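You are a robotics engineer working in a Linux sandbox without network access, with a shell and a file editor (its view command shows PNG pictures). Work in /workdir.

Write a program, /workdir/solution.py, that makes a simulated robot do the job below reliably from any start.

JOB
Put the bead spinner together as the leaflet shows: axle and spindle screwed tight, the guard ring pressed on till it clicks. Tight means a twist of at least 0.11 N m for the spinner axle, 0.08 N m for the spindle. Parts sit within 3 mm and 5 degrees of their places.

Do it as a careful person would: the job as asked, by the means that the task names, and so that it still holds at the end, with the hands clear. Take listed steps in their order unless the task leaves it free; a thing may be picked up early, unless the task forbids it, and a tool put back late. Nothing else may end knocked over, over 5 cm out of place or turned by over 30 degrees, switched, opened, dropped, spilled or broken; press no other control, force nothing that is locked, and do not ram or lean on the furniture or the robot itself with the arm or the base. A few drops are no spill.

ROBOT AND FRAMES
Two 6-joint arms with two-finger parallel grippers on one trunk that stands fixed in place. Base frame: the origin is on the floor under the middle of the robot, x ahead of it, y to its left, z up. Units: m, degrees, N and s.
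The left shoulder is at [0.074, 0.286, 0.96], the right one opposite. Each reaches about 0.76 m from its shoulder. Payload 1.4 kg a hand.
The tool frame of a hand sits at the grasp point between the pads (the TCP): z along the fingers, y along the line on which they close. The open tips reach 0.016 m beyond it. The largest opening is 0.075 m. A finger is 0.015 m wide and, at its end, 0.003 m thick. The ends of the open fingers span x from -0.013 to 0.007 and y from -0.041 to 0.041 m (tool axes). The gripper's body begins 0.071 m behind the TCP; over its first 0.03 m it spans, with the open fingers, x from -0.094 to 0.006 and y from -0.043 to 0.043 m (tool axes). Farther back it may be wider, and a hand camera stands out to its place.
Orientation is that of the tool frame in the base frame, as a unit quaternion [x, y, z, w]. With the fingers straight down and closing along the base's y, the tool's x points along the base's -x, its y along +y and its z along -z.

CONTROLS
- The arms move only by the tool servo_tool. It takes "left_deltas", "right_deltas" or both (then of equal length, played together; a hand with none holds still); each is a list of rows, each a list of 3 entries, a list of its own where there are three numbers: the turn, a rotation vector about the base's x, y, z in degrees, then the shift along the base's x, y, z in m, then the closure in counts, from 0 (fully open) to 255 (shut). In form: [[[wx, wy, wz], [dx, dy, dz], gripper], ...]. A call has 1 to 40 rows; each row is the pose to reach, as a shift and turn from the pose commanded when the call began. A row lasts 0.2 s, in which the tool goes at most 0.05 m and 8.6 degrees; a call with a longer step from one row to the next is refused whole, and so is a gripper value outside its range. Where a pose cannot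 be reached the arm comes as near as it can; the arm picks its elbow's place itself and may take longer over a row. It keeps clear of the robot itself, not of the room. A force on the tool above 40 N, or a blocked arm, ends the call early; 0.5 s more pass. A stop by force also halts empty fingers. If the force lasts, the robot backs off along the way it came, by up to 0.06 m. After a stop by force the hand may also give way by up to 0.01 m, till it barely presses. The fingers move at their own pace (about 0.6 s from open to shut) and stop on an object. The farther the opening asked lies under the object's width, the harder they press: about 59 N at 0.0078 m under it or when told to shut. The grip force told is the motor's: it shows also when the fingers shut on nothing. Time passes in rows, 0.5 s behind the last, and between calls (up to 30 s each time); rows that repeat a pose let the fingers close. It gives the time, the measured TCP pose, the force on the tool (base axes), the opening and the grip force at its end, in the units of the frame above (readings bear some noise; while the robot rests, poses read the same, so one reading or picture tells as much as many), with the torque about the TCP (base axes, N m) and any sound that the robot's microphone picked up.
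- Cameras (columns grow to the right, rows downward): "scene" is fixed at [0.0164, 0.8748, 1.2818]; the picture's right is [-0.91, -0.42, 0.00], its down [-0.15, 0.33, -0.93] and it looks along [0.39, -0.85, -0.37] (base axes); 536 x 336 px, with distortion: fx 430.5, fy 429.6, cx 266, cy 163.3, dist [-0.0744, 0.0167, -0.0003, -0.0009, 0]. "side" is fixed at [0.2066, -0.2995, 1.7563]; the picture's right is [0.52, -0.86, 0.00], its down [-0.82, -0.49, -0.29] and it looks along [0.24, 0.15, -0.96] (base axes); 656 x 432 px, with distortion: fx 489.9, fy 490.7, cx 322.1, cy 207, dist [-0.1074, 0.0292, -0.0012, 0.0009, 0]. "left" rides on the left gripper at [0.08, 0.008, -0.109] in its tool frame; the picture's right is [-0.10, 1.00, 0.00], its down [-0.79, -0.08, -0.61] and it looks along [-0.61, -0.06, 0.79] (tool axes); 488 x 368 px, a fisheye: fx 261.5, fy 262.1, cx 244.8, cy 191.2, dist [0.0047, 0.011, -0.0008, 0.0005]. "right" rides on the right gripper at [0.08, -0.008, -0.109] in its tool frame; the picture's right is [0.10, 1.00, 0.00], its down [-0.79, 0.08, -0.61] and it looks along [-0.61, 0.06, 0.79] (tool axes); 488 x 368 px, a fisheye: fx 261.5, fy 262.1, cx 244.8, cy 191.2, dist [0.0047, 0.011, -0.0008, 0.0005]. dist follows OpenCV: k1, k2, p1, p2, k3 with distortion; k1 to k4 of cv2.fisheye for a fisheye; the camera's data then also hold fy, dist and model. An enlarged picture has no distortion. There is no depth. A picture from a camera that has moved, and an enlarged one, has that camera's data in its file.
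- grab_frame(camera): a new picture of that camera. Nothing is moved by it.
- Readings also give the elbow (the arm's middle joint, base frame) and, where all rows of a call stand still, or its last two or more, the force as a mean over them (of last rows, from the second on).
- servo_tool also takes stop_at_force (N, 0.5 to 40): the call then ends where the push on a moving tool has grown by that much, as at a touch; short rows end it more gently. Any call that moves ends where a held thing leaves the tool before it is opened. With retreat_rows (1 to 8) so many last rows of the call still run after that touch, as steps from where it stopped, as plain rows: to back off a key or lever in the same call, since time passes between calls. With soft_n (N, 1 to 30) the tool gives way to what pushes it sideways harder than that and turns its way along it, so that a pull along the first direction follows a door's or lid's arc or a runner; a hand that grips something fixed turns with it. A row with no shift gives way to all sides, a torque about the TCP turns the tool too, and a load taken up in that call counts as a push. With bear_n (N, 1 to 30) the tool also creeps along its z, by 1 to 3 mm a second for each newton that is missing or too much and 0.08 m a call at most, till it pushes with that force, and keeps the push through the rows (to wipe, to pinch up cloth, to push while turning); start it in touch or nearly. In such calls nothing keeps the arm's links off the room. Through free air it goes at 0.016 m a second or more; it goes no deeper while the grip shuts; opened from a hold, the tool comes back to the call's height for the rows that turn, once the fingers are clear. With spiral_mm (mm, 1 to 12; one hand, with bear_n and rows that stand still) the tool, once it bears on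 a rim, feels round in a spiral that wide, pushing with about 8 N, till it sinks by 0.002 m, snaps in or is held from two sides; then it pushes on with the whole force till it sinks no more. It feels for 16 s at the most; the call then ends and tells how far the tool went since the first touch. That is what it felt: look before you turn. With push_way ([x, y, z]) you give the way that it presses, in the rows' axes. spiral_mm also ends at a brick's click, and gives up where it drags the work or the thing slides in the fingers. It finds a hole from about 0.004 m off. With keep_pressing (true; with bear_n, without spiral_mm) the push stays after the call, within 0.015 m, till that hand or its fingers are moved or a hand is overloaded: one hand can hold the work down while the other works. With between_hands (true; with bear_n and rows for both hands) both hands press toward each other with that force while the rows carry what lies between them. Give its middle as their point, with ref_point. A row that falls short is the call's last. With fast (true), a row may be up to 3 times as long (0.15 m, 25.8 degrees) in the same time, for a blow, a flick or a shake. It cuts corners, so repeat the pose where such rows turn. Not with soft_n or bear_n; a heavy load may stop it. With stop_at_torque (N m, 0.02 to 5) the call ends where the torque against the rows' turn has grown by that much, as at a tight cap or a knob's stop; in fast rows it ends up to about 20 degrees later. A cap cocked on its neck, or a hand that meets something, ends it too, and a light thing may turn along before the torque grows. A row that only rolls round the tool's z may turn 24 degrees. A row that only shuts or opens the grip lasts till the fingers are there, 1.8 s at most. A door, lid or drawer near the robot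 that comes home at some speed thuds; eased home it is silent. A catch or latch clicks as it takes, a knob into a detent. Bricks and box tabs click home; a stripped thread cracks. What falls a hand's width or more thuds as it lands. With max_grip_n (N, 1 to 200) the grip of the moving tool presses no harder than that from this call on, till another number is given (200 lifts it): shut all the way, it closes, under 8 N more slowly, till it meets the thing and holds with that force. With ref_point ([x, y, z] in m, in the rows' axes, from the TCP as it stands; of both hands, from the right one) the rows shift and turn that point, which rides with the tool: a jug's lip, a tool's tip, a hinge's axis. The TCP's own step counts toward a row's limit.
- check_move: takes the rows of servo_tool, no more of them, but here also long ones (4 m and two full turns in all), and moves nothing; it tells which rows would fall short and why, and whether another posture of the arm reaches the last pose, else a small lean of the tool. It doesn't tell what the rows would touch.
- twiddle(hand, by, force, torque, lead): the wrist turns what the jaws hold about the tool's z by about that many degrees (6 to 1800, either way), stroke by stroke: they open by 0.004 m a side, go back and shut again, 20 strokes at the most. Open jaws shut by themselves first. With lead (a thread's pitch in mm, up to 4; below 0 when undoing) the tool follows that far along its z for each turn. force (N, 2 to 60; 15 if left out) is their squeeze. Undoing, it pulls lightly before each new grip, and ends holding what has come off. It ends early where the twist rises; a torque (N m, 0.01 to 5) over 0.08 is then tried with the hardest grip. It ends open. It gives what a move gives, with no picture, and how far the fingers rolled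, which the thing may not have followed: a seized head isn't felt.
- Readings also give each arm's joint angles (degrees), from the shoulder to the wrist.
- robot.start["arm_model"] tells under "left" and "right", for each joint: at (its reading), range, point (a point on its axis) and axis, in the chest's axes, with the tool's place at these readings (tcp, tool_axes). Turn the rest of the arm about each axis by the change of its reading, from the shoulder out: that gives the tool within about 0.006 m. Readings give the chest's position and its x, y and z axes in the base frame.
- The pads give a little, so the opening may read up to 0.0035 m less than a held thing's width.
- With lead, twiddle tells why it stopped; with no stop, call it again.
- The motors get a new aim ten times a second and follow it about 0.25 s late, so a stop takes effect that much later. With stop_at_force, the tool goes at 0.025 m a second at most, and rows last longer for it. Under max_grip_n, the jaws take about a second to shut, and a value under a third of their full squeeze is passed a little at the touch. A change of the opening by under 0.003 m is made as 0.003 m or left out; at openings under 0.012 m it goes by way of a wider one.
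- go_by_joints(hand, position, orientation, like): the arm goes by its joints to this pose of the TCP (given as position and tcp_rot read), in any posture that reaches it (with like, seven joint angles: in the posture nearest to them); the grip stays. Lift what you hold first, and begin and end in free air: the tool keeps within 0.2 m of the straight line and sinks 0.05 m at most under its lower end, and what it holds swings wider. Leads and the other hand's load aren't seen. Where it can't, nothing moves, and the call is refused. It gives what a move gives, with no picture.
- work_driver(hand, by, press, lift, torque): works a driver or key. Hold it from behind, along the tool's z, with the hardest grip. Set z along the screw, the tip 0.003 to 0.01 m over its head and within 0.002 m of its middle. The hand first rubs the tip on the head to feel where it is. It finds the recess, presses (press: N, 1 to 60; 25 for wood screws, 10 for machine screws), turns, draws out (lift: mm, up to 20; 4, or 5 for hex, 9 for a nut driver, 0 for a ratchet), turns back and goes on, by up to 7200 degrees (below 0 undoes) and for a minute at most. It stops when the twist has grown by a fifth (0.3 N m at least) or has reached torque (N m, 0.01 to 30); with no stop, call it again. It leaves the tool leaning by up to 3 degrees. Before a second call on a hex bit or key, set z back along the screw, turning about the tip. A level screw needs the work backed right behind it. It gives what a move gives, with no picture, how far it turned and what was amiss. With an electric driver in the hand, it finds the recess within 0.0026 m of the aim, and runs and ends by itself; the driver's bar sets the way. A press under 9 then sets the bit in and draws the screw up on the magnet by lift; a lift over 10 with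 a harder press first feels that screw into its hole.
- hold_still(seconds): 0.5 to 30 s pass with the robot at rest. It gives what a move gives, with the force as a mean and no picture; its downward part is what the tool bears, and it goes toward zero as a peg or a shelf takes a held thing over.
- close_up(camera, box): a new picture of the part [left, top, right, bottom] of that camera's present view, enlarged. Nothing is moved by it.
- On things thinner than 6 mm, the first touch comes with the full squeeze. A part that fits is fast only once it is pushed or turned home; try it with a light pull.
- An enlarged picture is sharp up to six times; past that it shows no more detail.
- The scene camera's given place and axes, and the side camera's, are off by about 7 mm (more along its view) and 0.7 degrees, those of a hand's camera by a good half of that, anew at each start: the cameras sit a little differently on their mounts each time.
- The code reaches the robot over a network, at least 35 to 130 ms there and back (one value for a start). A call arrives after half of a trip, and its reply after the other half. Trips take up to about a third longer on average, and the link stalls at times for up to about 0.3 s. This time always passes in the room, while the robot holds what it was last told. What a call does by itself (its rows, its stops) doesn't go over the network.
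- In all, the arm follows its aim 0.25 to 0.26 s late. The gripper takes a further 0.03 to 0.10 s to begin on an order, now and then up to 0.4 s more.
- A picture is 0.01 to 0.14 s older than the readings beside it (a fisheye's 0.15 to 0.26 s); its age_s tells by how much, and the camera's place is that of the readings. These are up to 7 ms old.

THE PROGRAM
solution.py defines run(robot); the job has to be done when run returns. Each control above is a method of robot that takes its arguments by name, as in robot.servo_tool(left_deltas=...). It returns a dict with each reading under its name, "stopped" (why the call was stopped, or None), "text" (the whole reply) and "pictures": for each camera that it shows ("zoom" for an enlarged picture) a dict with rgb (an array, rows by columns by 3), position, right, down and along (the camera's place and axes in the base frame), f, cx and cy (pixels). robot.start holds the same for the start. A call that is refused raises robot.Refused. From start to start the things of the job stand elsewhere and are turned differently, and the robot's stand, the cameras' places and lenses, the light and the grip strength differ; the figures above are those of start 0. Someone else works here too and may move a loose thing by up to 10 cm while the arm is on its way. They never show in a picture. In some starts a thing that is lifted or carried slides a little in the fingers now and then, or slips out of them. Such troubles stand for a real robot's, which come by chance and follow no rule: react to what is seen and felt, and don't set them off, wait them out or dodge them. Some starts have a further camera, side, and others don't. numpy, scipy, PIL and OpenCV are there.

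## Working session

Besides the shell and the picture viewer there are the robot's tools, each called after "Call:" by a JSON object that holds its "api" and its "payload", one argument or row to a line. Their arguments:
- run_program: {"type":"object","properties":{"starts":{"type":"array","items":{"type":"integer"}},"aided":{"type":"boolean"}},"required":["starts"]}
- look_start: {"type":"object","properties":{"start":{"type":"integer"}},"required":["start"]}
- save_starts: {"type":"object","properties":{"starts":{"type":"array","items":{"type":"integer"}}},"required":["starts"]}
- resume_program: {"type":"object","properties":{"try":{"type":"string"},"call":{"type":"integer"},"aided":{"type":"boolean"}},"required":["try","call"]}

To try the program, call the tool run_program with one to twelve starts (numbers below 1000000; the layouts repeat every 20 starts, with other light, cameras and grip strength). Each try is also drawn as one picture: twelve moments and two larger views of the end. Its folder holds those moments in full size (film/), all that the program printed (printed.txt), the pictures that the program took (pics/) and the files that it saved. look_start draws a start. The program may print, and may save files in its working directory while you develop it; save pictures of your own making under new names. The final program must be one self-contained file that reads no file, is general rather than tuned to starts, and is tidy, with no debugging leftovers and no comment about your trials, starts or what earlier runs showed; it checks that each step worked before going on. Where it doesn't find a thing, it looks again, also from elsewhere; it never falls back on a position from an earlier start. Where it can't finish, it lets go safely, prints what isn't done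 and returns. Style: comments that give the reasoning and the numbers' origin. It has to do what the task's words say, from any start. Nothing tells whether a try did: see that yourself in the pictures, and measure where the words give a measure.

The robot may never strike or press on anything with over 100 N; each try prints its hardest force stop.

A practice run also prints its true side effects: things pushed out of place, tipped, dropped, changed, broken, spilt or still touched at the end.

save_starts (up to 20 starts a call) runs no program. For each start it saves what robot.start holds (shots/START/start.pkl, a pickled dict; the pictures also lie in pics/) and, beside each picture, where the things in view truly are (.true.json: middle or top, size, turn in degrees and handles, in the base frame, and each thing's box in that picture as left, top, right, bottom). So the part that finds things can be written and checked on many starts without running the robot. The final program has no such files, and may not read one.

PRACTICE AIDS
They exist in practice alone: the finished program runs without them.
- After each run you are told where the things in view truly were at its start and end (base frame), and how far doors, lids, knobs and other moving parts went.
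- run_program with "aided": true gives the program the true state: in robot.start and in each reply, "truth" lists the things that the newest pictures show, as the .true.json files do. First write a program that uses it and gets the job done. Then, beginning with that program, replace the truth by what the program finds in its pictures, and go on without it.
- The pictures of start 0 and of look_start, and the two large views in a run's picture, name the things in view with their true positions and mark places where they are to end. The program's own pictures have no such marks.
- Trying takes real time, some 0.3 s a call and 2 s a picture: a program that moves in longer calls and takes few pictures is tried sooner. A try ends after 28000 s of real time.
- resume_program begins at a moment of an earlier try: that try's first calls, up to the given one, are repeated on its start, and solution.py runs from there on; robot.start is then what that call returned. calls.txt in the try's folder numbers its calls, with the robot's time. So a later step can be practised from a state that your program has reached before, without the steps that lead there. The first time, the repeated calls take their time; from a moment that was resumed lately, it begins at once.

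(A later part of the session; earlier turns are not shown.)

```bash
cd /workdir; cat src/g_handling.py
```

```text
# ---------------------------------------------------------------- taking and bringing things

class Bench:
    """The two hands, what they know of the things before them, and how they handle them."""

    def __init__(self, robot):
        self.calibration = Calibration()
        self.hands = {side: Hand(robot, side, self.calibration) for side in ARM_BASE}
        self.parts = kit()
        self.axle, *self.stack, self.bowl, self.ring, self.spindle, self.needle = self.parts
        self.rack, self.surveys = None, 0
        self.shunned = []              # (side, tool pose) at which the present step has gone wrong
        self.clutter, self.front, self.left = np.zeros((0, 3)), 0.0, 0.0

    # -- what is where

    @property
    def foot(self):
        return self.calibration.foot

    def seat(self, part):
        return self.foot @ pose(part.seat)

    def place(self, part):
        return raised(self.seat(part), part.proud) if part.mounted else part.place

    def holder(self, part):
        return next((hand for hand in self.hands.values() if hand.part is part), None)

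    def boards(self):
        return [(FOOT, self.foot)] * bool(self.surveys) + [(RACK, self.rack)] * (self.rack is not None)

    def fixtures(self):
        return self.boards() + [(PEG, self.rack @ pose(x * X)) for x in PEGS if self.rack is not None]

    def placed(self, but):
        return [part for part in self.parts if part is not but and self.place(part) is not None]

    def things(self, but=None):
        """(shape, pose) of all that is known to stand or lie about."""
        return self.fixtures() + [(part.shape, self.place(part)) for part in self.placed(but)]

    def space(self, but=None, more=(), push=0):
        return Space([self.clutter, *more]
                     + [carry(place, shape.surface(4 * MM)[0]) for shape, place in self.fixtures()]
                     + [carry(self.place(part), part.bulk) for part in self.placed(but)], push, self.shunned)

    def covers(self, hand, shapes, near, but=None):
        """What may hide these shapes at a point from a hand's camera."""
        things = self.things(but) + ([(hand.part.shape, hand.tool @ hand.held)] if hand.part else [])
        return [(shape, place) for shape, place in things if shape not in shapes
                and np.linalg.norm(carry(place, shape.middle) - near) < shape.size / 2 + 0.09]

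    # -- getting about

    def travel(self, hand, target):
        """Take the lowest way on which the hand, and the part in it, stay clear of everything."""
        side, start, other = hand.side, hand.meant, self.hands[OTHER[hand.side]]
        space = self.space(more=[carry(other.tool, gripper(round(other.opening, 3)))])

        def gap(tool):
            bulk = carry(tool @ hand.held, hand.part.bulk) if hand.part else tool[None, :3, 3]
            return min(space.clearance(tool, hand.opening), space.distance(bulk), bulk[:, 2].min() - TABLE)

        ends = [joints_for(side, start), joints_for(side, target)]
        if ends[1] is None:
            raise Trouble(f"the {side} arm cannot reach there")
        enough, ways = min(0.02, 0.8 * gap(start), 0.8 * gap(target)), []
        for lift in (None, 0, 0.03, 0.06, 0.1, 0.15, 0.21):
            over = [overhead(side, t, max(start[2, 3], target[2, 3]) + lift)
                    for t in (start, target) if lift is not None]
            path = sweep(side, [ends[0], *over, ends[1]])
            ways.append((-min(gap(t) for a, b in zip([start] + path, path)
                              for t in straight(a, b, 0.02, 5)), path))
            if -ways[-1][0] >= enough:
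                break
        hand.follow(cheapest(ways)[1])

    def park(self, hand):
        if np.linalg.norm((hand.meant - PARKED[hand.side])[:3, 3]) > 0.04:
            self.travel(hand, PARKED[hand.side])

    def use(self, side):
        """That hand, with the other one out of its way."""
        self.park(self.hands[OTHER[side]])
        return self.hands[side]

    # -- looking

    def sight(self, hand):
        """Fit the foot in the whole view, which tells where the hand really is."""
        view, calibration = hand.picture(), self.calibration
        if not hand.part:
            hand.find_mount(view.lens)
            view.mount = hand.mount

        def fit_foot():
            return Fit(view, FOOT, self.foot, calibration.foot_spread(hand),
                       self.covers(hand, [FOOT], self.foot[:3, 3]))

        def other_places():
            if self.surveys:
                yield self.foot
            found = search([view], FOOT, [resting(FOOT)], rise=8 * MM)
            # A corner of other wood can be half like the foot. So one that shows only in part, or is
            # farther off than things get moved, has to fit better.
            likely = found and found.count > 80 and np.linalg.norm((found.pose - self.foot)[:3, 3]) < 0.12
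            if found and found.merit > (0.5 if likely else 0.63):
                # What is built on it hides the marks that tell the foot's ends apart.
                flipped = self.axle.mounted and found.pose[:3, 0] @ self.foot[:3, 0] < 0
                yield found.pose @ pose(r=rot(Z, 180 * flipped))

        # A foot that has slid along one of its sides still fits by half, so any doubt is followed up,
        # as long as the camera faces its place at all.
        fit = fit_foot() if self.surveys else None
        for place in other_places() if fit is None or fit.count and fit.support < 0.8 else ():
            before = calibration.state.copy(), calibration.cov.copy()
            calibration.foot_is_near(place)
            anew = fit_foot()
            if anew.count > 40 and anew.support > max(0.6, fit.support + 0.1 if fit else 0):
                fit, self.surveys = anew, max(1, self.surveys)
            else:
                calibration.state, calibration.cov = before
        seen = fit is not None and fit.support > 0.55 and fit.count > 25
        if seen:
            calibration.observe(hand, fit)
        return view, seen

    def look(self, hand, shape, place, doubt, but=None, detail=None):
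        """Fit a shape in an enlarged picture of where it should be, or of one point of it."""
        middle = carry(place, shape.middle) if detail is None else detail
        size = 0.65 * shape.size if detail is None else 0.05
        view = hand.picture(middle, size + 2 * np.sqrt(doubt.diagonal()[:3].max()))
        own = [member for member, _ in shape.members] if isinstance(shape, Stack) else [shape]
        return Fit(view, shape, place, doubt, self.covers(hand, own, middle, but))

    def hand_over(self, point, unlike=()):
        """Bring a hand's camera over a point, as steeply as there is room for and from another side
        than these earlier tool poses, and give that hand."""
        space = self.space()
        _, side, tool = cheapest(
            [(space.cost(side, tool, WIDEST) + angle(tool[:3, 2], -Z) / 30, side, tool)
             for side in self.hands for turn in range(-75, 76, 25) for tool in lookouts(side, point, turn, 0.22)
             if all(angle(tool[:3, 1], earlier[:3, 1]) > 45 for earlier in unlike)], "no camera gets near enough")
        self.travel(self.use(side), tool)
        return self.hands[side]

    def inspect(self, part, hand=None):
        """See from close by just how a loose part rests. One that lies may have tipped, which hardly
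        shows from square to its axis, so a close call gets a look from another side. One that has
        gone astray may also lean on something."""
        shape, rests, tools, scores, askew = part.shape, part.rests_like(part.place), [], 0, None
        while rests:
            middle = carry(part.place, shape.middle)
            hand = hand if hand and not tools else self.hand_over(middle, tools)
            tools.append(hand.meant)
            doubt = 10 * MM if part.astray and len(tools) == 1 else 7 * MM
            view = hand.picture(middle, shape.size + 0.01 * part.astray)
            fits = [Fit(view, shape, place, rest_spread(shape, place, doubt, 2 * MM))
                    for rest in rests for place in [at_rest(shape, rest, part.place, self.boards())]]
            places = [at_rest(shape, rest, fit.pose, self.boards()) for rest, fit in zip(rests, fits)]
            supports = [fit.support for fit in fits]
            if part.astray:
                # With more freedom an outline always fits a little better, so that counts for less.
                askew = free_fit(view, shape, part.place, askew)
                places, supports = places + [squared(shape, askew.pose, 0)], supports + [askew.support - 0.12]
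            scores = scores + np.array(supports)
            best = scores.argmax()
            if scores[best] < 0.33 * len(tools):
                break
            part.place = places[best]
            sure = np.sum(scores[:len(rests)] > scores[best] - 0.15) == 1 if best < len(rests) else len(tools) > 1
            if sure or len(tools) == 3:
                return
        self.lose(part)

    def survey(self):
        """Look over the table with both hands, from other places each time, and find everything."""
        for x, y, heading in ((0.34, 0.06, -25), (0.33, -0.04, -45), (0.34, 0.18, -10), (0.42, 0.04, -30)):
            if not self.surveys:
                self.travel(self.use("left"), pose([x, y, 1.02], leaning(heading, 20)))
                self.sight(self.hands["left"])
        if not self.surveys:
            raise Trouble("the foot is not to be seen")
        views, change = [], (0, -20, 15)[(self.surveys - 1) % 3]
        self.surveys += 1
        for side, hand in self.hands.items():
            outward = -ARM_SIGN[side]
            for back, aside, turn in ((0.02, 0, -25), (0.06, 0.07, 35), (0.06, 0.18, 0)):
                point = self.foot[:3, 3] + [-back, outward * aside, 0]
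                for tool in lookouts(side, point, outward * (turn + change), 0.33)[:1]:
                    self.travel(self.use(side), tool)
                    views.append((self.sight(hand)[0], self.foot))
        # Each view stands right against the foot as that was reckoned at the time.
        for view, foot_then in views:
            if np.linalg.norm(difference(foot_then, self.foot)[:3]) < 0.02:
                view.tool = self.foot @ inv(foot_then) @ view.tool
        self.find_all([view for view, _ in views])

    def find_all(self, views):
        """Find the rack and the loose parts, the big ones first: what is found is not taken twice."""
        loose = [part for part in self.parts if not part.mounted and not self.holder(part)]
        self.rack = None
        for part in loose:
            part.place = None
        fit = search(views, RACK, [resting(RACK)], self.things())
        if fit and fit.merit > 0.5:
            self.rack = squared(RACK, fit.pose)
            if self.rack[0, 0] < 0:                    # the needle's end is the far one
                self.rack = self.rack @ pose(r=rot(Z, 180))
        for part in sorted(loose, key=lambda part: (part.slot is not None, part.astray, part.seat[2])):
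            self.find(views, part)
        self.clutter, self.front, self.left = clutter(views, self.things())

    def find(self, views, part):
        """Look for a part in its slot, and then all over the table. One that has gone astray may also
        have fallen into its seat or the foot's wide hole, or onto other things."""
        pockets = [(carry(self.rack, part.slot), False)] if self.rack is not None and part.slot is not None else []
        if part.astray and part is self.axle:
            pockets.append((carry(self.foot, AXLE_IN_HOLE), False))
        if part.astray and not part.threaded:
            pockets.append((carry(self.foot, part.seat), True))
        for point, seated in pockets:
            merit, place = stands_at(views, part.shape, pose(point), self.things() if seated else self.boards())
            # Much of a bearing's outline is polished steel, which fits poorly.
            if merit > (0.32 if part.shape is BEARING else 0.55):
                part.place, part.mounted, part.astray = None if seated else place, seated, seated
                return
        others = [(shape, place) for shape, place in self.things()
                  if (telling_colours(part.shape) & set(shape.colours) if part.astray else isinstance(shape, Lathe))]
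        fit = search(views, part.shape, part.rests_like(part.rests[0]), others, self.boards(), part.astray)
        # Bowl and ring are plain to see, and other wood is half like the bowl: they must fit better.
        if fit and fit.merit > (0.58 if part in (self.bowl, self.ring) else 0.42):
            part.place = squared(part.shape, fit.pose)
            if not part.astray:
                rest = min(part.rests, key=lambda rest: abs(rest[2, 2] - fit.pose[2, 2]))
                part.place = at_rest(part.shape, rest, fit.pose, ())

    # -- taking

    def approach(self, side, part, tool, opening, alone=True):
        """Come down to a pose at a part, looking at it on the way. Gives the hand and the part's pose."""
        hand, place = self.use(side) if alone else self.hands[side], self.place(part)
        relative = inv(place) @ tool
        rocking = spread(0, [3, 3, 0], lever=0.035 * Z) if part.base else 0
        hand.open(opening)
        self.travel(hand, raised(tool, part.standoff))
        doubts = 7 * MM, 3 * MM
        # The wide foot tells its distance much better than the axle that stands on it.
        if part is self.axle and part.mounted and self.sight(hand)[1]:
            place, doubts = self.place(part), (2 * MM, 2 * MM)
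        for height, doubt in zip((part.standoff, 0.02), doubts):
            hand.settle(raised(place @ relative, height), 2 * MM)
            fit = self.look(hand, part.shape, place, rest_spread(part.shape, place, doubt, doubt / 2.5) + rocking, part)
            if fit.support < 0.25 or fit.surprise > 5:
                self.lose(part)
            middle = carry(fit.pose, part.shape.middle)
            place = (shifted(place, middle - carry(place, part.shape.middle)) if place[2, 2] > 0.9
                     else squared(part.shape, fit.pose))
            hand.queue(straight(hand.meant, raised(place @ relative, height)))       # aside first, then down
        hand.settle(place @ relative, 1.2 * MM, 6 * MM)
        return hand, place

    @staticmethod
    def lose(part):
        part.place, part.mounted, part.astray = None, part.mounted and part.fast, True
        raise Trouble(f"the {part.name} is not where it should be")

    def shut_on(self, hand, part, width, squeeze):
        """Grip a part. Any other opening than its width means a miss, or a part that is caught askew."""
        opening = hand.opening
        hand.shut(squeeze)
        if not hand.holds(width):
            hand.open(opening)
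            self.lose(part)

    def take(self, part, side, tool, held, width, opening):
        """Grip a loose part at this tool pose and lift it. Gives the hand."""
        hand, _ = self.approach(side, part, tool, opening)
        self.shut_on(hand, part, width, 30)
        miss = (hand.meant - hand.tool)[:3, 3]
        if miss[2] > 3.5 * MM:
            hand.open(opening)
            raise Trouble(f"the fingers may have taken what the {part.name} rests on as well")
        part.place, part.mounted, part.astray = None, False, False
        hand.part, hand.held_support = part, None
        hand.held = shifted(held, miss @ hand.tool[:3, :3] * [1, 0, 1])      # the pads centre it
        hand.go(raised(hand.tool, 0.035), 6 * MM)
        return hand

    def check_grip(self, hand):
        """See how the part sits in the fingers now. It may have slid, or swung between the pads."""
        def fit_near(place, slide, sway):
            return self.look(hand, hand.part.shape, place, spread(
                [slide, 0.7 * MM, slide], [1.5, sway, 1.5], hand.tool[:3, :3], place[:3, 3] - carry(hand.tool, PAD)))

        if not hand.is_holding:
            raise Trouble(f"the {hand.part.name} has slipped out of the fingers")
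        fit = fit_near(hand.tool @ hand.held, 1 * MM, 1.2)
        if fit.support < 0.75 * (hand.held_support or 0.85) or fit.surprise > 4:
            # A wide search also finds false fits, so it has to do clearly better.
            anew = fit_near(fit_near(hand.tool @ hand.held, 6 * MM, 20).pose, 2 * MM, 3)
            fit = anew if anew.support > fit.support + 0.05 else fit
        if fit.support < 0.35:
            raise Trouble(f"the {hand.part.name} is not as it should be in the fingers")
        hand.held, hand.held_support = inv(fit.view.tool) @ fit.pose, fit.support

    def let_go(self, hand, opening, height):
        hand.open(opening)
        hand.part = None
        hand.go(raised(hand.tool, height), 0.012)

    def ways_to_fetch(self, part, grips=None, goals=None):
        """A function that gives the cheapest (cost, side, tool pose, grip), if any, in which to take
        the part from a place and bring it to one of the goals, which are poses on the foot."""
        space = self.space(part)
        goals = [self.foot @ goal for goal in goals or all_round(pose(part.seat + 5 * MM * Z))]
        ends = [(cheapest(space.ways(side, goals, held, part.opening, 0.08)), side, held)
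                for side in self.hands for held in grips or part.grips]

        def way(place):
            return cheapest([(cost + end[0], side, tool, held) for end, side, held in ends if end
                             for cost, tool in space.ways(side, sides_of(place), held, part.opening, part.standoff)])

        return way

    def lay_ready(self, part, way):
        """See to it that there is a way to fetch a loose part, by laying it anew if need be."""
        if part.place[2, 2] < 0.9 and not part.astray:
            self.inspect(part)
        for tries_left in (3, 2, 1, 0):
            if way(part.place):
                return
            if not tries_left:
                raise Trouble(f"no arm can take the {part.name} as it has to be put in")
            self.lay_anew(part, lambda place: (way(place) or [np.inf])[0])

    def fetch(self, part, *how):
        way = self.ways_to_fetch(part, *how)
        self.lay_ready(part, way)
        return self.take(part, *way(part.place)[1:], part.width, part.opening)

    # -- laying down

    def free_places(self, part, near, rests):
        """Ways for a part to rest on the table, well clear of all else and of the edges."""
        spots = plan_grid(0.02).reshape(-1, 3)
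        room = self.space(part).tree.query(spots + 0.01 * Z)[0] - part.shape.size / 2
        free = ((room > 8 * MM) & (spots[:, 0] > max(0.25, self.front + 0.04))
                & (spots[:, 0] < min(0.48, self.foot[0, 3] + 0.04)) & (spots[:, 1] < self.left - 0.05))
        merit = 6 * np.minimum(room, 0.03) - np.linalg.norm((spots - near)[:, :2], axis=1)
        chosen = []
        for spot in spots[free][np.argsort(-merit[free])]:
            if len(chosen) < 5 and all(np.linalg.norm(spot - other) > 0.05 for other in chosen):
                chosen.append(spot)
        return [pose(spot * [1, 1, 0], rot(Z, heading)) @ rest
                for spot in chosen for rest in rests for heading in range(0, 360, 15)]

    def lay_anew(self, part, later):
        """Take a part and lay it where the cost of what comes later is least. Where it rests close
        to something, its other holds are tried, then all with the fingers less open and less room."""
        # A sleeve that is pinched by its ends cannot be stood up, only laid down again.
        places = self.free_places(part, part.place[:3, 3], part.rests[:2 if part.shape is SLEEVE else 1])
        afters = [later(place) + 2 * np.linalg.norm((place - part.place)[:3, 3]) for place in places]
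        # With the part at the fingers' straight edge, they need no room on that side of it.
        at_edge = [(part.width, [shifted(held, 3 * MM * X) for held in part.grips])]
        space, holds = self.space(part), part.holds if part.place[2, 2] < 0.5 else at_edge
        for (spare, least), (width, grips) in itertools.product(((14, 4), (6, 4), (6, 2)), holds):
            opening = width + spare * MM
            takes = [(*way, side, held) for side in self.hands for held in grips for way in [cheapest(
                space.ways(side, sides_of(part.place), held, opening, part.standoff, least * MM))] if way]
            best = cheapest([(cost + space.cost(side, place @ inv(held), opening, part.standoff) + 2 * after,
                              side, tool, held, place)
                             for place, after in zip(places, afters) if np.isfinite(after)
                             for cost, tool, side, held in takes])
            if best:
                return self.lay_down(self.take(part, *best[1:4], width, opening), best[4])
        raise Trouble(f"no arm has room at the {part.name}")

    def lay_down(self, hand, place):
        """A part that has swung between the pads meets the table early, and falls over from there."""
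        part, tool = hand.part, place @ inv(hand.held)
        self.travel(hand, raised(tool, part.standoff))
        as_planned = hand.feel_down(raised(tool, 8 * MM))
        if as_planned:
            hand.settle(raised(tool, 8 * MM), 2 * MM)
            hand.lower(raised(tool, -2 * MM), 1, PAD)
        self.let_go(hand, min(hand.opening + 20 * MM, WIDEST), part.standoff)
        if not as_planned:
            self.lose(part)
        part.place = place
        self.inspect(part, hand)

    def put_aside(self, hand):
        """Lay or stand what the hand holds on a free place, or else set it down just as it is held.
        The fingertips may reach below it."""
        part, space, now = hand.part, self.space(), hand.tool @ hand.held
        lowest = np.vstack([carry(now, part.bulk), carry(hand.tool, gripper(WIDEST))])[:, 2].min()
        as_held = shifted(now, (TABLE - lowest) * Z - carry(now, part.shape.middle) * [1, 1, 0])
        ways = [(penalty + space.cost(hand.side, place @ inv(hand.held), hand.opening + 20 * MM, part.standoff), place)
                for rest, penalty in ((part.rests[0], 0), (resting(part.shape), 0), (as_held, 10))
                for place in self.free_places(part, hand.tool[:3, 3], [raised(rest, 4 * MM)])]
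        part.astray = True
        self.lay_down(hand, cheapest(ways, "there is no place to lay it down")[1])

    # -- putting in

    def best_turn(self, hand, goals, rise):
        """How the held part is turned at the best of these poses on the foot."""
        self.check_grip(hand)
        ways = self.space().ways(hand.side, [self.foot @ goal for goal in goals], hand.held, hand.part.opening, rise)
        return (cheapest(ways, f"the hand has no room to put the {hand.part.name} in")[1] @ hand.held)[:3, :3]

    def put_in(self, hand, turn, mark, mouth, depths, heights):
        """Bring the held part over a point on the foot, turned so, and lower it till it has gone in.

        The mark is what the camera steers by, as (shape, pose on the foot). The part's lower end
        goes in at the mouth, and must then sink to each of the depths in turn. The looks are taken
        from these heights above the mouth."""
        part, (shape, on_foot) = hand.part, mark
        entry = inv(on_foot) @ pose(mouth)

        def over(height, aside=0):
            return pose(carry(place, entry[:3, 3]) + height * Z + aside, turn) @ inv(hand.held)

        def look_from(height):
            """Bring the poses of part and mark up to date, and give how well the mark fits."""
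            nonlocal place, seen, doubt
            self.check_grip(hand)
            hand.settle(over(height))
            for wider in (False,) if seen else (False, True):
                fit = self.look(hand, shape, place, doubt + wider * spread(4 * MM, 0),
                                detail=carry(place, entry[:3, 3]) if shape is FOOT else None)
                if fit.support > (0.55 if shape is FOOT else 0.38) + 0.2 * (wider or fit.surprise > 4):
                    place, seen, doubt = fit.pose, fit.support, spread(1 * MM, 0.5)
                    break
            return fit.support

        place = self.foot @ on_foot
        self.travel(hand, over(heights[0]))
        # In level fingers the camera loses sight of the foot, and the arm sags in another way.
        doubt = spread(1.3 * MM, 0.5) if self.sight(hand)[1] else spread(4 * MM, 1.2)
        if np.linalg.norm((self.foot @ on_foot - place)[:3, 3]) > 0.02:
            raise Trouble("the foot has been moved")
        place, seen = self.foot @ on_foot, 0.0
        for height in heights:
            look_from(height)
        if not seen:
            raise Trouble(f"the place for the {part.name} is not to be seen")
        ahead = unit((hand.tool[:3, 2] - hand.tool[:3, 0]) * [1, 1, 0])
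        # A picture tells the distance worst, so misses are tried nearer and farther first.
        for along, across in ([(1.4 * k, 0) for k in (0, 1, -1, 2, -2, -3, 3, -4, 4)]
                              + [(0.7, 1.2), (-0.7, -1.2), (0.7, -1.2), (-0.7, 1.2)]):
            aside, seen_before = (along * ahead + across * np.cross(Z, ahead)) * MM, seen
            hand.settle(over(2.5 * MM, aside), 0.6 * MM, 0.01)
            for depth in depths:
                hand.lower(over(-depth, aside), 1.5, hand.held[:3, 3])
                if (hand.tool @ hand.held - place @ entry)[2, 3] > -0.6 * depth:
                    break
            else:
                return
            hand.queue([hand.meant])
            hand.go(over(5 * MM, aside), 3 * MM)
            # A thread that had caught after all has taken the mark up with it, out of its place.
            if look_from(heights[-1]) < 0.65 * seen_before and part.threaded:
                return hand.lower(over(-depths[-1], aside), 1.5, hand.held[:3, 3])
        raise Trouble(f"the {part.name} does not go in")

    def confirm(self, hand, part, proud):
        """See that a part which was let go sits so far above its seat."""
        part.mounted, part.proud = True, proud
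        limit = 4.5 * MM if self.sight(hand)[1] else 9 * MM
        place = self.place(part)
        if part.base:
            # The bowl rocks on its bearings, and with it all that it carries.
            base = self.place(part.base)
            fit = self.look(hand, part.base.shape, base, spread(limit, [2, 2, 0.01]), part.base)
            if fit.support > 0.5 and fit.count > 120:
                place, limit = fit.pose @ inv(base) @ place, 4.5 * MM
        fit = self.look(hand, part.shape, place, spread(limit / 2, [0.8, 0.8, 0.01]), part)
        if fit.support < 0.55 and not part.threaded:
            # One that has jammed on its way is cocked, which only a freer fit can follow.
            askew = free_fit(fit.view, part.shape, raised(place, 5 * MM))
            fit = askew if askew.support > max(0.5, fit.support + 0.15) else fit
        if fit.support < 0.25:
            self.lose(part)
        # A screw that stays standing has caught: turning sets it right, and lifting takes the work along.
        part.fast |= part.threaded
        # One that is caught on its way stands too high; to the sides, the picture is less sure.
        off = carry(fit.pose, part.bulk[:, 2:] * Z) - carry(place, part.bulk[:, 2:] * Z)
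        part.astray = not part.fast and (np.linalg.norm(off * [0.5, 0.5, 1], axis=1).max() > limit
                                         or angle(fit.pose[:3, 2], place[:3, 2]) > 8)
        if part.astray:
            part.mounted, part.place = False, squared(part.shape, fit.pose)
            raise Trouble(f"the {part.name} does not sit as it should")
```

```bash
cd /workdir; cat src/h_job.py; cat dev/z2.py; cat mk.sh
```

```text
# ---------------------------------------------------------------- the job

class Job(Bench):
    """The leaflet's steps. Each can be called again after a trouble, and goes on from where it is."""

    def __init__(self, robot):
        super().__init__(robot)
        self.robot = robot

    def locate(self, part):
        """A part's pose at rest. One that is lost is looked for anew, and then again from other places."""
        if self.holder(part):
            self.put_aside(self.holder(part))
        for _ in range(2):
            if self.place(part) is None:
                part.astray = True
                self.survey()
        if self.place(part) is None:
            raise Trouble(f"the {part.name} is not to be seen")
        if part.astray and not part.mounted:
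            self.inspect(part)
        elif part.astray and not part.fast:
            # From afar, a part that has jammed just over its seat looks like one that is in it.
            self.confirm(self.hand_over(self.seat(part)[:3, 3]), part, part.proud)
        return self.place(part)

    def mount(self, part, mark, mouth, sink, heights, release, proud, turn=None):
        """Put a part in at a mouth so far above its seat, first by the sink and then in steps till it
        is at the height for its release; let go, and see that it rests so proud of the seat (all in mm)."""
        hand = self.holder(part)
        if not hand:
            self.locate(part)
            if part.mounted:
                return
            hand = self.fetch(part)
        if turn is None:
            turn = self.best_turn(hand, all_round(pose(part.seat + max(release, 5) * MM * Z)),
                                  (mouth + heights[0] - release) * MM)
        depths = np.linspace(sink, mouth - release, int((mouth - release - sink) / 8 + 1.9))
        self.put_in(hand, turn, mark, part.seat + mouth * MM * Z, depths * MM, np.array(heights) * MM)
        self.leave(hand, part, part.opening, proud * MM)

    def leave(self, hand, part, opening, proud=0.0):
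        """Let go of a part and check it. From higher up, a tall one's base is out of the picture."""
        first = 0.012 if part.base else part.standoff
        self.let_go(hand, opening, first)
        self.confirm(hand, part, proud)
        if first < part.standoff:
            hand.go(raised(hand.meant, part.standoff - first))

    def on_axle(self):
        """What stands on the foot's insert so far, as a mark to steer by."""
        members = [part for part in (self.axle, *self.stack) if part.mounted]
        return Stack([(part.shape, part.seat[2] - self.axle.seat[2]) for part in members]), pose(self.axle.seat)

    def run_down(self, part, height, degrees, squeeze, push):
        """Turn a part down its thread stroke by stroke, holding it at this height (mm)."""
        grips = [grip((0, 0, height), lean, (0, 0, 9)) for lean in (10, 20, 30, 40, 50)]
        _, side, tool, stroke = self.space(part, push=push).longest_stroke(
            self.hands, self.place(part), grips, 0.028, 130)
        hand, place = self.approach(side, part, tool, 0.028)
        start = hand.meant
        for _ in range(int(np.ceil(degrees / stroke))):
            way = arc(start, place[:3, 3], -stroke)
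            hand.queue_grip(0)
            hand.queue(way, -push * Z, PAD)
            hand.queue(way[-1:])
            hand.queue_grip(part.width + 0.012)
            hand.queue(arc(way[-1], place[:3, 3], stroke))
        hand.play(max_grip_n=squeeze)
        self.leave(hand, part, 0.028)

    def tighten(self, hand, part, centre, stroke, step, push, twist, extra, gives=lambda: False):
        """Turn in small steps till the wrist feels this twist, then some steps more. What the
        joints' friction adds to the reading is first found with open fingers."""
        start, opening = hand.meant, hand.opening
        for _ in range(int(600 / stroke)):
            hand.follow(arc(start, centre, -4))
            idle, left = hand.twist(4), None
            hand.shut(60)
            if not hand.is_holding:
                raise Trouble(f"the fingers missed the {part.name}")
            for count in range(int((stroke - 4) / step)):
                hand.press(arc(hand.meant, centre, -step), push, PAD)
                if left is None and (hand.twist(1) - idle > twist - 0.03 and hand.twist(4) - idle > twist
                                     or count % 3 == 2 and gives()):
                    left = extra + 1
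                left = left and left - 1
                if left == 0:
                    return
            hand.open(opening)
            hand.follow(arc(hand.meant, centre, wrap(bearing_of(start[:3, 1]) - bearing_of(hand.meant[:3, 1]))))
            hand.go(start)
        part.proud = 2 * MM
        raise Trouble(f"the {part.name} does not get tight")

    def stand_axle_up(self):
        """A lying axle can only be taken across, and level fingers bring the camera down to the
        table. So it is let go aslant in the needle's wide hole, where it rights itself on its collar."""
        axle = self.axle
        grips = [grip((0, 0, 34), lean, (0, 0, 12)) for lean in range(62, 95, 6)]
        goals = [pose(NEEDLE_HOLE - 3 * MM * Z, rot(Z, heading) @ rot(Y, tilt))
                 for heading in range(0, 360, 15) for tilt in (5, 15, 25)]
        hand = self.holder(axle) or self.fetch(axle, grips, goals)
        self.put_in(hand, self.best_turn(hand, goals, 0.04), (FOOT, pose()), NEEDLE_HOLE, [3 * MM], [0.03, 0.01])
        self.let_go(hand, axle.opening, axle.standoff)
        axle.place = pose(carry(self.foot, AXLE_IN_HOLE))

    def screw_in_axle(self):
        """Stand the axle up if it lies, start it in the insert, run it down and tighten it."""
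        axle = self.axle
        hand = self.holder(axle)
        if angle(hand.held[:3, 2], -Z) > 55 if hand else self.locate(axle)[2, 2] < 0.5:
            self.stand_axle_up()
        self.mount(axle, (FOOT, pose()), 8.5, 3.8, (30, 8), 4.7, 4.7)
        if axle.proud:
            # The thread is 4.1 turns long. A light grip slips on the shaft when the collar has landed.
            self.run_down(axle, 37, 1620, 18, 6)
        # The collar gives the leverage, and 11 N on it hold the foot on the table up to 0.3 N m.
        grips = [grip((lean / 15 - 5.5, 0, 12.5), lean, CORNER / MM) for lean in (10, 20, 30, 40)]
        _, side, tool, stroke = self.space(axle, push=11).longest_stroke(
            self.hands, raised(self.seat(axle), 5 * MM), grips, 0.045, 70)
        hand, place = self.approach(side, axle, raised(tool, -5 * MM), 0.045)
        heading = self.foot[:3, 0]

        def foot_turns():
            self.calibration.foot_may_have_moved(1 * MM, 3)
            return self.sight(hand)[1] and angle(self.foot[:3, 0], heading) > 4

        self.tighten(hand, axle, place[:3, 3], stroke, 5, 11, 0.2, 1, foot_turns)
        self.calibration.foot_may_have_moved(2 * MM, 2)
        self.leave(hand, axle, 0.045)

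    def slide_on(self, part):
        # The lowest one is let go higher above its seat, where the fingertips still clear the collar.
        mouth = (self.axle.seat[2] + AXLE.height - part.seat[2]) / MM
        self.mount(part, self.on_axle(), mouth, 5.5, (30, 8), 4 if part is self.stack[0] else 1, 0)

    def lay_spindle_ready(self):
        """Bowl and ring may leave no room to turn the spindle round, so that is done before."""
        self.locate(self.spindle)
        self.bowl.mounted = self.ring.mounted = True
        way = self.ways_to_fetch(self.spindle)
        self.bowl.mounted = self.ring.mounted = False
        if not way(self.spindle.place):
            self.lay_ready(self.spindle, way)

    def set_bowl(self):
        # The bowl hides the axle from close by. Its bore meets the upper bearing 30 mm above its seat.
        self.mount(self.bowl, self.on_axle(), 33, 10, (62,), 0, 0)

    def press_ring_on(self):
        """Lay the ring on the bowl's rim, and press harder and harder till the microphone hears it click."""
        ring = self.ring
        self.mount(ring, (BOWL, pose(self.bowl.seat)), 6.6, 5.6, (45, 12), 1, 1)
        # The ends of both fingers press on the collar's rim, on the near side, where the arm is stiffer.
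        end, opening = np.array([1, 0, 15.3]), 0.066
        grips = [grip((-21, 0, RING.height / MM + 6), lean, end) for lean in range(5, 35, 5)]
        space = self.space(ring, push=20)
        _, side, tool = cheapest([(cost, side, tool) for side in self.hands for held in grips for cost, tool
                                  in space.ways(side, all_round(self.place(ring)), held, opening, ring.standoff)],
                                 "no arm has room over the guard ring")
        hand, _ = self.approach(side, ring, tool, opening)
        touch = raised(hand.meant, -6 * MM)
        hand.lower(touch, 2, end * MM)
        # The bowl rocks toward the hand under it, so a push along the bowl's axis leans away.
        for force in range(4, 35, 2):
            free = self.attempt(hand.press, [touch], force, end * MM, 0.15)
            ring.fast = "snap" in hand.reply["text"]
            if ring.fast or not free:
                break
        hand.queue([touch if free else hand.tool])
        hand.go(raised(touch, ring.standoff))
        if not ring.fast:
            raise Trouble("the guard ring did not click")
        self.confirm(hand, ring, 0.0)

    def screw_on_spindle(self):
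        """Start the spindle on the bowl's stud, run it down, and tighten it with both hands."""
        spindle, ring = self.spindle, self.ring
        self.mount(spindle, (RING, pose(ring.seat)), 11, 4.5, (40, 10), 6.5, 6)
        if spindle.proud:
            # The thread is 6 turns long. Pressed down, the bowl's bearings drag more than it does.
            self.run_down(spindle, 51, 2500, 40, 9)
        # To tighten it, one hand brakes the bowl with 9 N on the ring's flange while the other turns.
        # Both lean far back, since the fingers' roots are wide.
        brakes = [grip((-45, 0, 11.5 + 5), lean, CORNER / MM) for lean in (55, 65)]
        grips = [grip((0, 0, 52), lean, (0, 0, 8)) for lean in (62, 72, 82)]
        space, plans = self.space(ring, push=9), []
        for side, held in itertools.product(self.hands, brakes):
            for cost, tool in space.ways(side, all_round(self.place(ring)), held, 0.01, ring.standoff):
                if cost < 6 and 45 < ARM_SIGN[side] * bearing_of(tool[:3, 2]) < 110:
                    # Either hand may be 0.01 m off before it has looked at its part.
                    beside = self.space(spindle, [carry(tool, gripper(0.01)) + 0.02 * way
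                                                  for way in (X, -X, Y, -Y, Z, -Z)])
                    turn = beside.longest_stroke([OTHER[side]], self.place(spindle), grips, 0.034, 60,
                                                 spindle.standoff, apart_from=tool)
                    plans += [(cost + turn[0], side, tool, *turn[2:])] if turn else []
        _, side, brake, tool, stroke = cheapest(plans, "the hands have no room to tighten the spindle")
        holder, _ = self.approach(side, ring, brake, 0.01)
        holder.lower(raised(holder.meant, -7 * MM), 9, CORNER, 0.3)
        hand, place = self.approach(OTHER[side], spindle, tool, 0.034, alone=False)
        # Past 0.16 N m the bowl slips in the ring, so some steps more do the thread no harm.
        self.tighten(hand, spindle, place[:3, 3], stroke, 4, 2, 0.11, 3)
        self.let_go(hand, 0.034, spindle.standoff)
        self.park(hand)
        holder.queue([holder.tool])
        holder.go(raised(holder.tool, ring.standoff))
        self.confirm(holder, spindle, 0.0)

    def see_hook(self):
        """How far the needle's hook is turned from the x axis of its place. The stem may hide it, and
        a printed line behind it may pass for wire, but neither happens from two sides at once."""
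        needle, scores, tools = self.needle, 0, []
        while len(tools) < 3:
            hand = self.hand_over(carry(self.place(needle), STEM[-1]), tools)
            tools.append(hand.meant)
            seated = needle.mounted and self.sight(hand)[1]
            place = self.place(needle)
            doubt = rest_spread(NEEDLE, place, 6 * MM, 2 * MM) + spread(0, [1.5, 1.5, 0])
            fit = self.look(hand, NEEDLE, place, doubt, needle, carry(place, STEM[15]))
            if fit.support < 0.35:
                self.lose(needle)
            if seated:
                # The foot tells the needle's height and tilt better than its own handle does.
                fit = Fit(fit.view, NEEDLE, place, spread([1.5 * MM, 1.5 * MM, 0.3 * MM], [0.5, 0.5, 0.01]), fit.covers)
            elif not needle.mounted and place[2, 2] > 0.9:
                needle.place = shifted(place, (fit.pose - place)[:3, 3] * [1, 1, 0])
            scores = scores + hook_scores(fit.view, fit.pose)
            best = HOOK_TURNS[scores.argmax()]
            off = wrap(HOOK_TURNS - best)
            if len(tools) > 1 and scores.max() > max(2, scores[abs(off) > 25].max() + 4):
                return best + np.average(off, weights=np.exp((scores - scores.max()) / 0.4) * (abs(off) < 12))
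        raise Trouble("the needle's hook is not to be seen")

    def next_needle_move(self, hook):
        """The first of the moves that end with the needle in the foot and its hook along the foot's y.

        The hook must stay between the fingers or ahead of them, so one grip can't always turn it
        far enough. Gives side, grip, the grip's turn about the needle, whether it goes to the foot,
        and the turn at which it ends. Turns are counted in tens of degrees."""
        needle, space = self.needle, self.space(self.needle)
        places = {True: self.seat(needle)} | ({} if needle.mounted else {False: needle.place})
        moves = []
        for side, held in itertools.product(self.hands, needle.grips):
            risks = [hook_risk(held, hook + 10 * k, needle.width) for k in range(36)]
            poses = [(cost, in_foot, k) for in_foot, place in places.items() for k, (cost, _) in enumerate(
                space.ways(side, all_round(place, range(0, 360, 10)), held, needle.opening, needle.standoff))
                if cost < 3]
            moves += [(a[0] + b[0] + 1, risks, *a[1:], side, held, *b[1:]) for a in poses for b in poses
                      if b[1] > a[1] or b[1] == a[1] and places[a[1]][2, 2] > 0.9]

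        @functools.cache
        def best(in_foot, turned_by, most):
            options = []
            for cost, risks, here, first, side, held, there, last in moves:
                cost += risks[(turned_by - first) % 36]
                if here == in_foot and np.isfinite(cost):
                    after = (turned_by + last - first) % 36
                    wanting = wrap(90 - hook - 10 * after)
                    if there and abs(wanting) <= 5:
                        options.append((cost, side, held, first, there, last + wanting / 10))
                    elif most > 1 and (rest := best(there, after, most - 1)):
                        options.append((cost + rest[0], side, held, first, there, last))
            return cheapest(options)

        move = best(needle.mounted, 0, 3)
        if not move:
            raise Trouble("no arm can turn the needle as it has to stand")
        return move[1:]

    def stand_needle(self):
        """Look at the hook and move the needle, in turn, till it stands as the leaflet shows it."""
        needle, turn, overshoot, turned_in_foot = self.needle, None, 0.0, False
        for _ in range(8):
            if self.holder(needle):
                self.mount(needle, (FOOT, pose()), 15.5, 7, (30, 8), 0, 0, turn)
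            if self.locate(needle)[2, 2] < 0.9:
                self.lay_ready(needle, self.ways_to_fetch(needle, needle.grips[-2:]))
            hook = self.see_hook()
            # The hook's turn is seen to about 1 degree, and 5 are allowed.
            if needle.mounted and abs(wrap(hook - 90)) < 2.2:
                needle.fast = True
                return
            # Turns in the foot tend to miss by the same few degrees each time.
            if turned_in_foot and abs(wrap(hook - 90)) < 15:
                overshoot += 0.7 * wrap(hook - 90)
            turned_in_foot = needle.mounted
            side, held, first, to_foot, last = self.next_needle_move(hook + overshoot)
            tool = self.place(needle) @ pose(r=rot(Z, 10 * first)) @ inv(held)
            if to_foot and not needle.mounted:
                self.take(needle, side, tool, held, needle.width, needle.opening)
                turn = self.foot[:3, :3] @ rot(Z, 10 * last)
            else:
                hand, place = self.approach(side, needle, tool, needle.opening)
                self.shut_on(hand, needle, needle.width, 20)
                hand.follow(arc(hand.meant, place[:3, 3], wrap(10 * (last - first))))
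                self.let_go(hand, needle.opening, needle.standoff)
        raise Trouble("the needle's hook does not stay as the leaflet shows it")

    def recover(self, keep):
        """Get the hands out into free air. A part that is still held is kept, or laid on the table."""
        self.calibration.foot_may_have_moved(4 * MM, 3)
        for hand in self.hands.values():
            hand.rows = []
            if hand.part and not hand.is_holding or not hand.part and hand.closure == 255:
                hand.open(min(hand.opening + 0.015, WIDEST))
                hand.part = None
            if hand.tool[2, 3] < 0.93:
                self.shunned.append((hand.side, hand.tool))
                hand.queue([hand.tool])
                hand.follow(sweep(hand.side, [hand.joints, overhead(hand.side, hand.tool, hand.tool[2, 3] + 0.05)]))
            if hand.part and not keep:
                self.put_aside(hand)

    def steps(self):
        first, sleeve, second = self.stack
        return [("find the parts", self.survey), ("screw the axle in", self.screw_in_axle),
                ("slide the first bearing on", lambda: self.slide_on(first)),
                ("slide the sleeve on", lambda: self.slide_on(sleeve)),
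                ("slide the second bearing on", lambda: self.slide_on(second)),
                ("lay the spindle ready", self.lay_spindle_ready),
                ("set the bowl on", self.set_bowl), ("press the guard ring on", self.press_ring_on),
                ("screw the spindle on", self.screw_on_spindle), ("stand the needle in the foot", self.stand_needle)]

    def attempt(self, action, *arguments):
        """Whether an action ran without trouble."""
        try:
            action(*arguments)
            return True
        except (Trouble, self.robot.Refused) as trouble:
            print("Trouble:", trouble)
            return False

    def do(self, step):
        """Whether a step got done. After a trouble it is tried again, now and then with a new survey."""
        self.shunned = []
        for count in range(12):
            if self.attempt(step):
                return True
            self.attempt(self.recover, count % 2 == 0)
            if count % 4 == 3:
                self.attempt(self.survey)
        return False


def run(robot):
    job = Job(robot)
    left = job.steps()
    while left and job.do(left[0][1]):
        left.pop(0)
    for hand in job.hands.values():
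        job.attempt(job.park, hand)
    print("Not done: " + "; ".join(name for name, _ in left) if left else "The bead spinner is put together.")

_q=Hand.feel_down
def fd(s,t):
    old=s.play
    def play(**k):
        old(**k);log('  lag',mm([(s.tool-s.meant)[2,3]]),'h',mm([(s.meant-t)[2,3]]),s.reply[s.side+'_wrist_force'],s.opening)
    s.play=play
    try: return _q(s,t)
    finally: del s.play
Hand.feel_down=fd
def run(robot):
    job=undump(robot,'/workdir/runs/064_start304/job_5.pkl')
    drive(job,5,5)
#!/bin/bash
cd /workdir; cat src/[a-z]_*.py dev/lab.py "$@" > solution.py; python -c "import ast;ast.parse(open('solution.py').read())"
```

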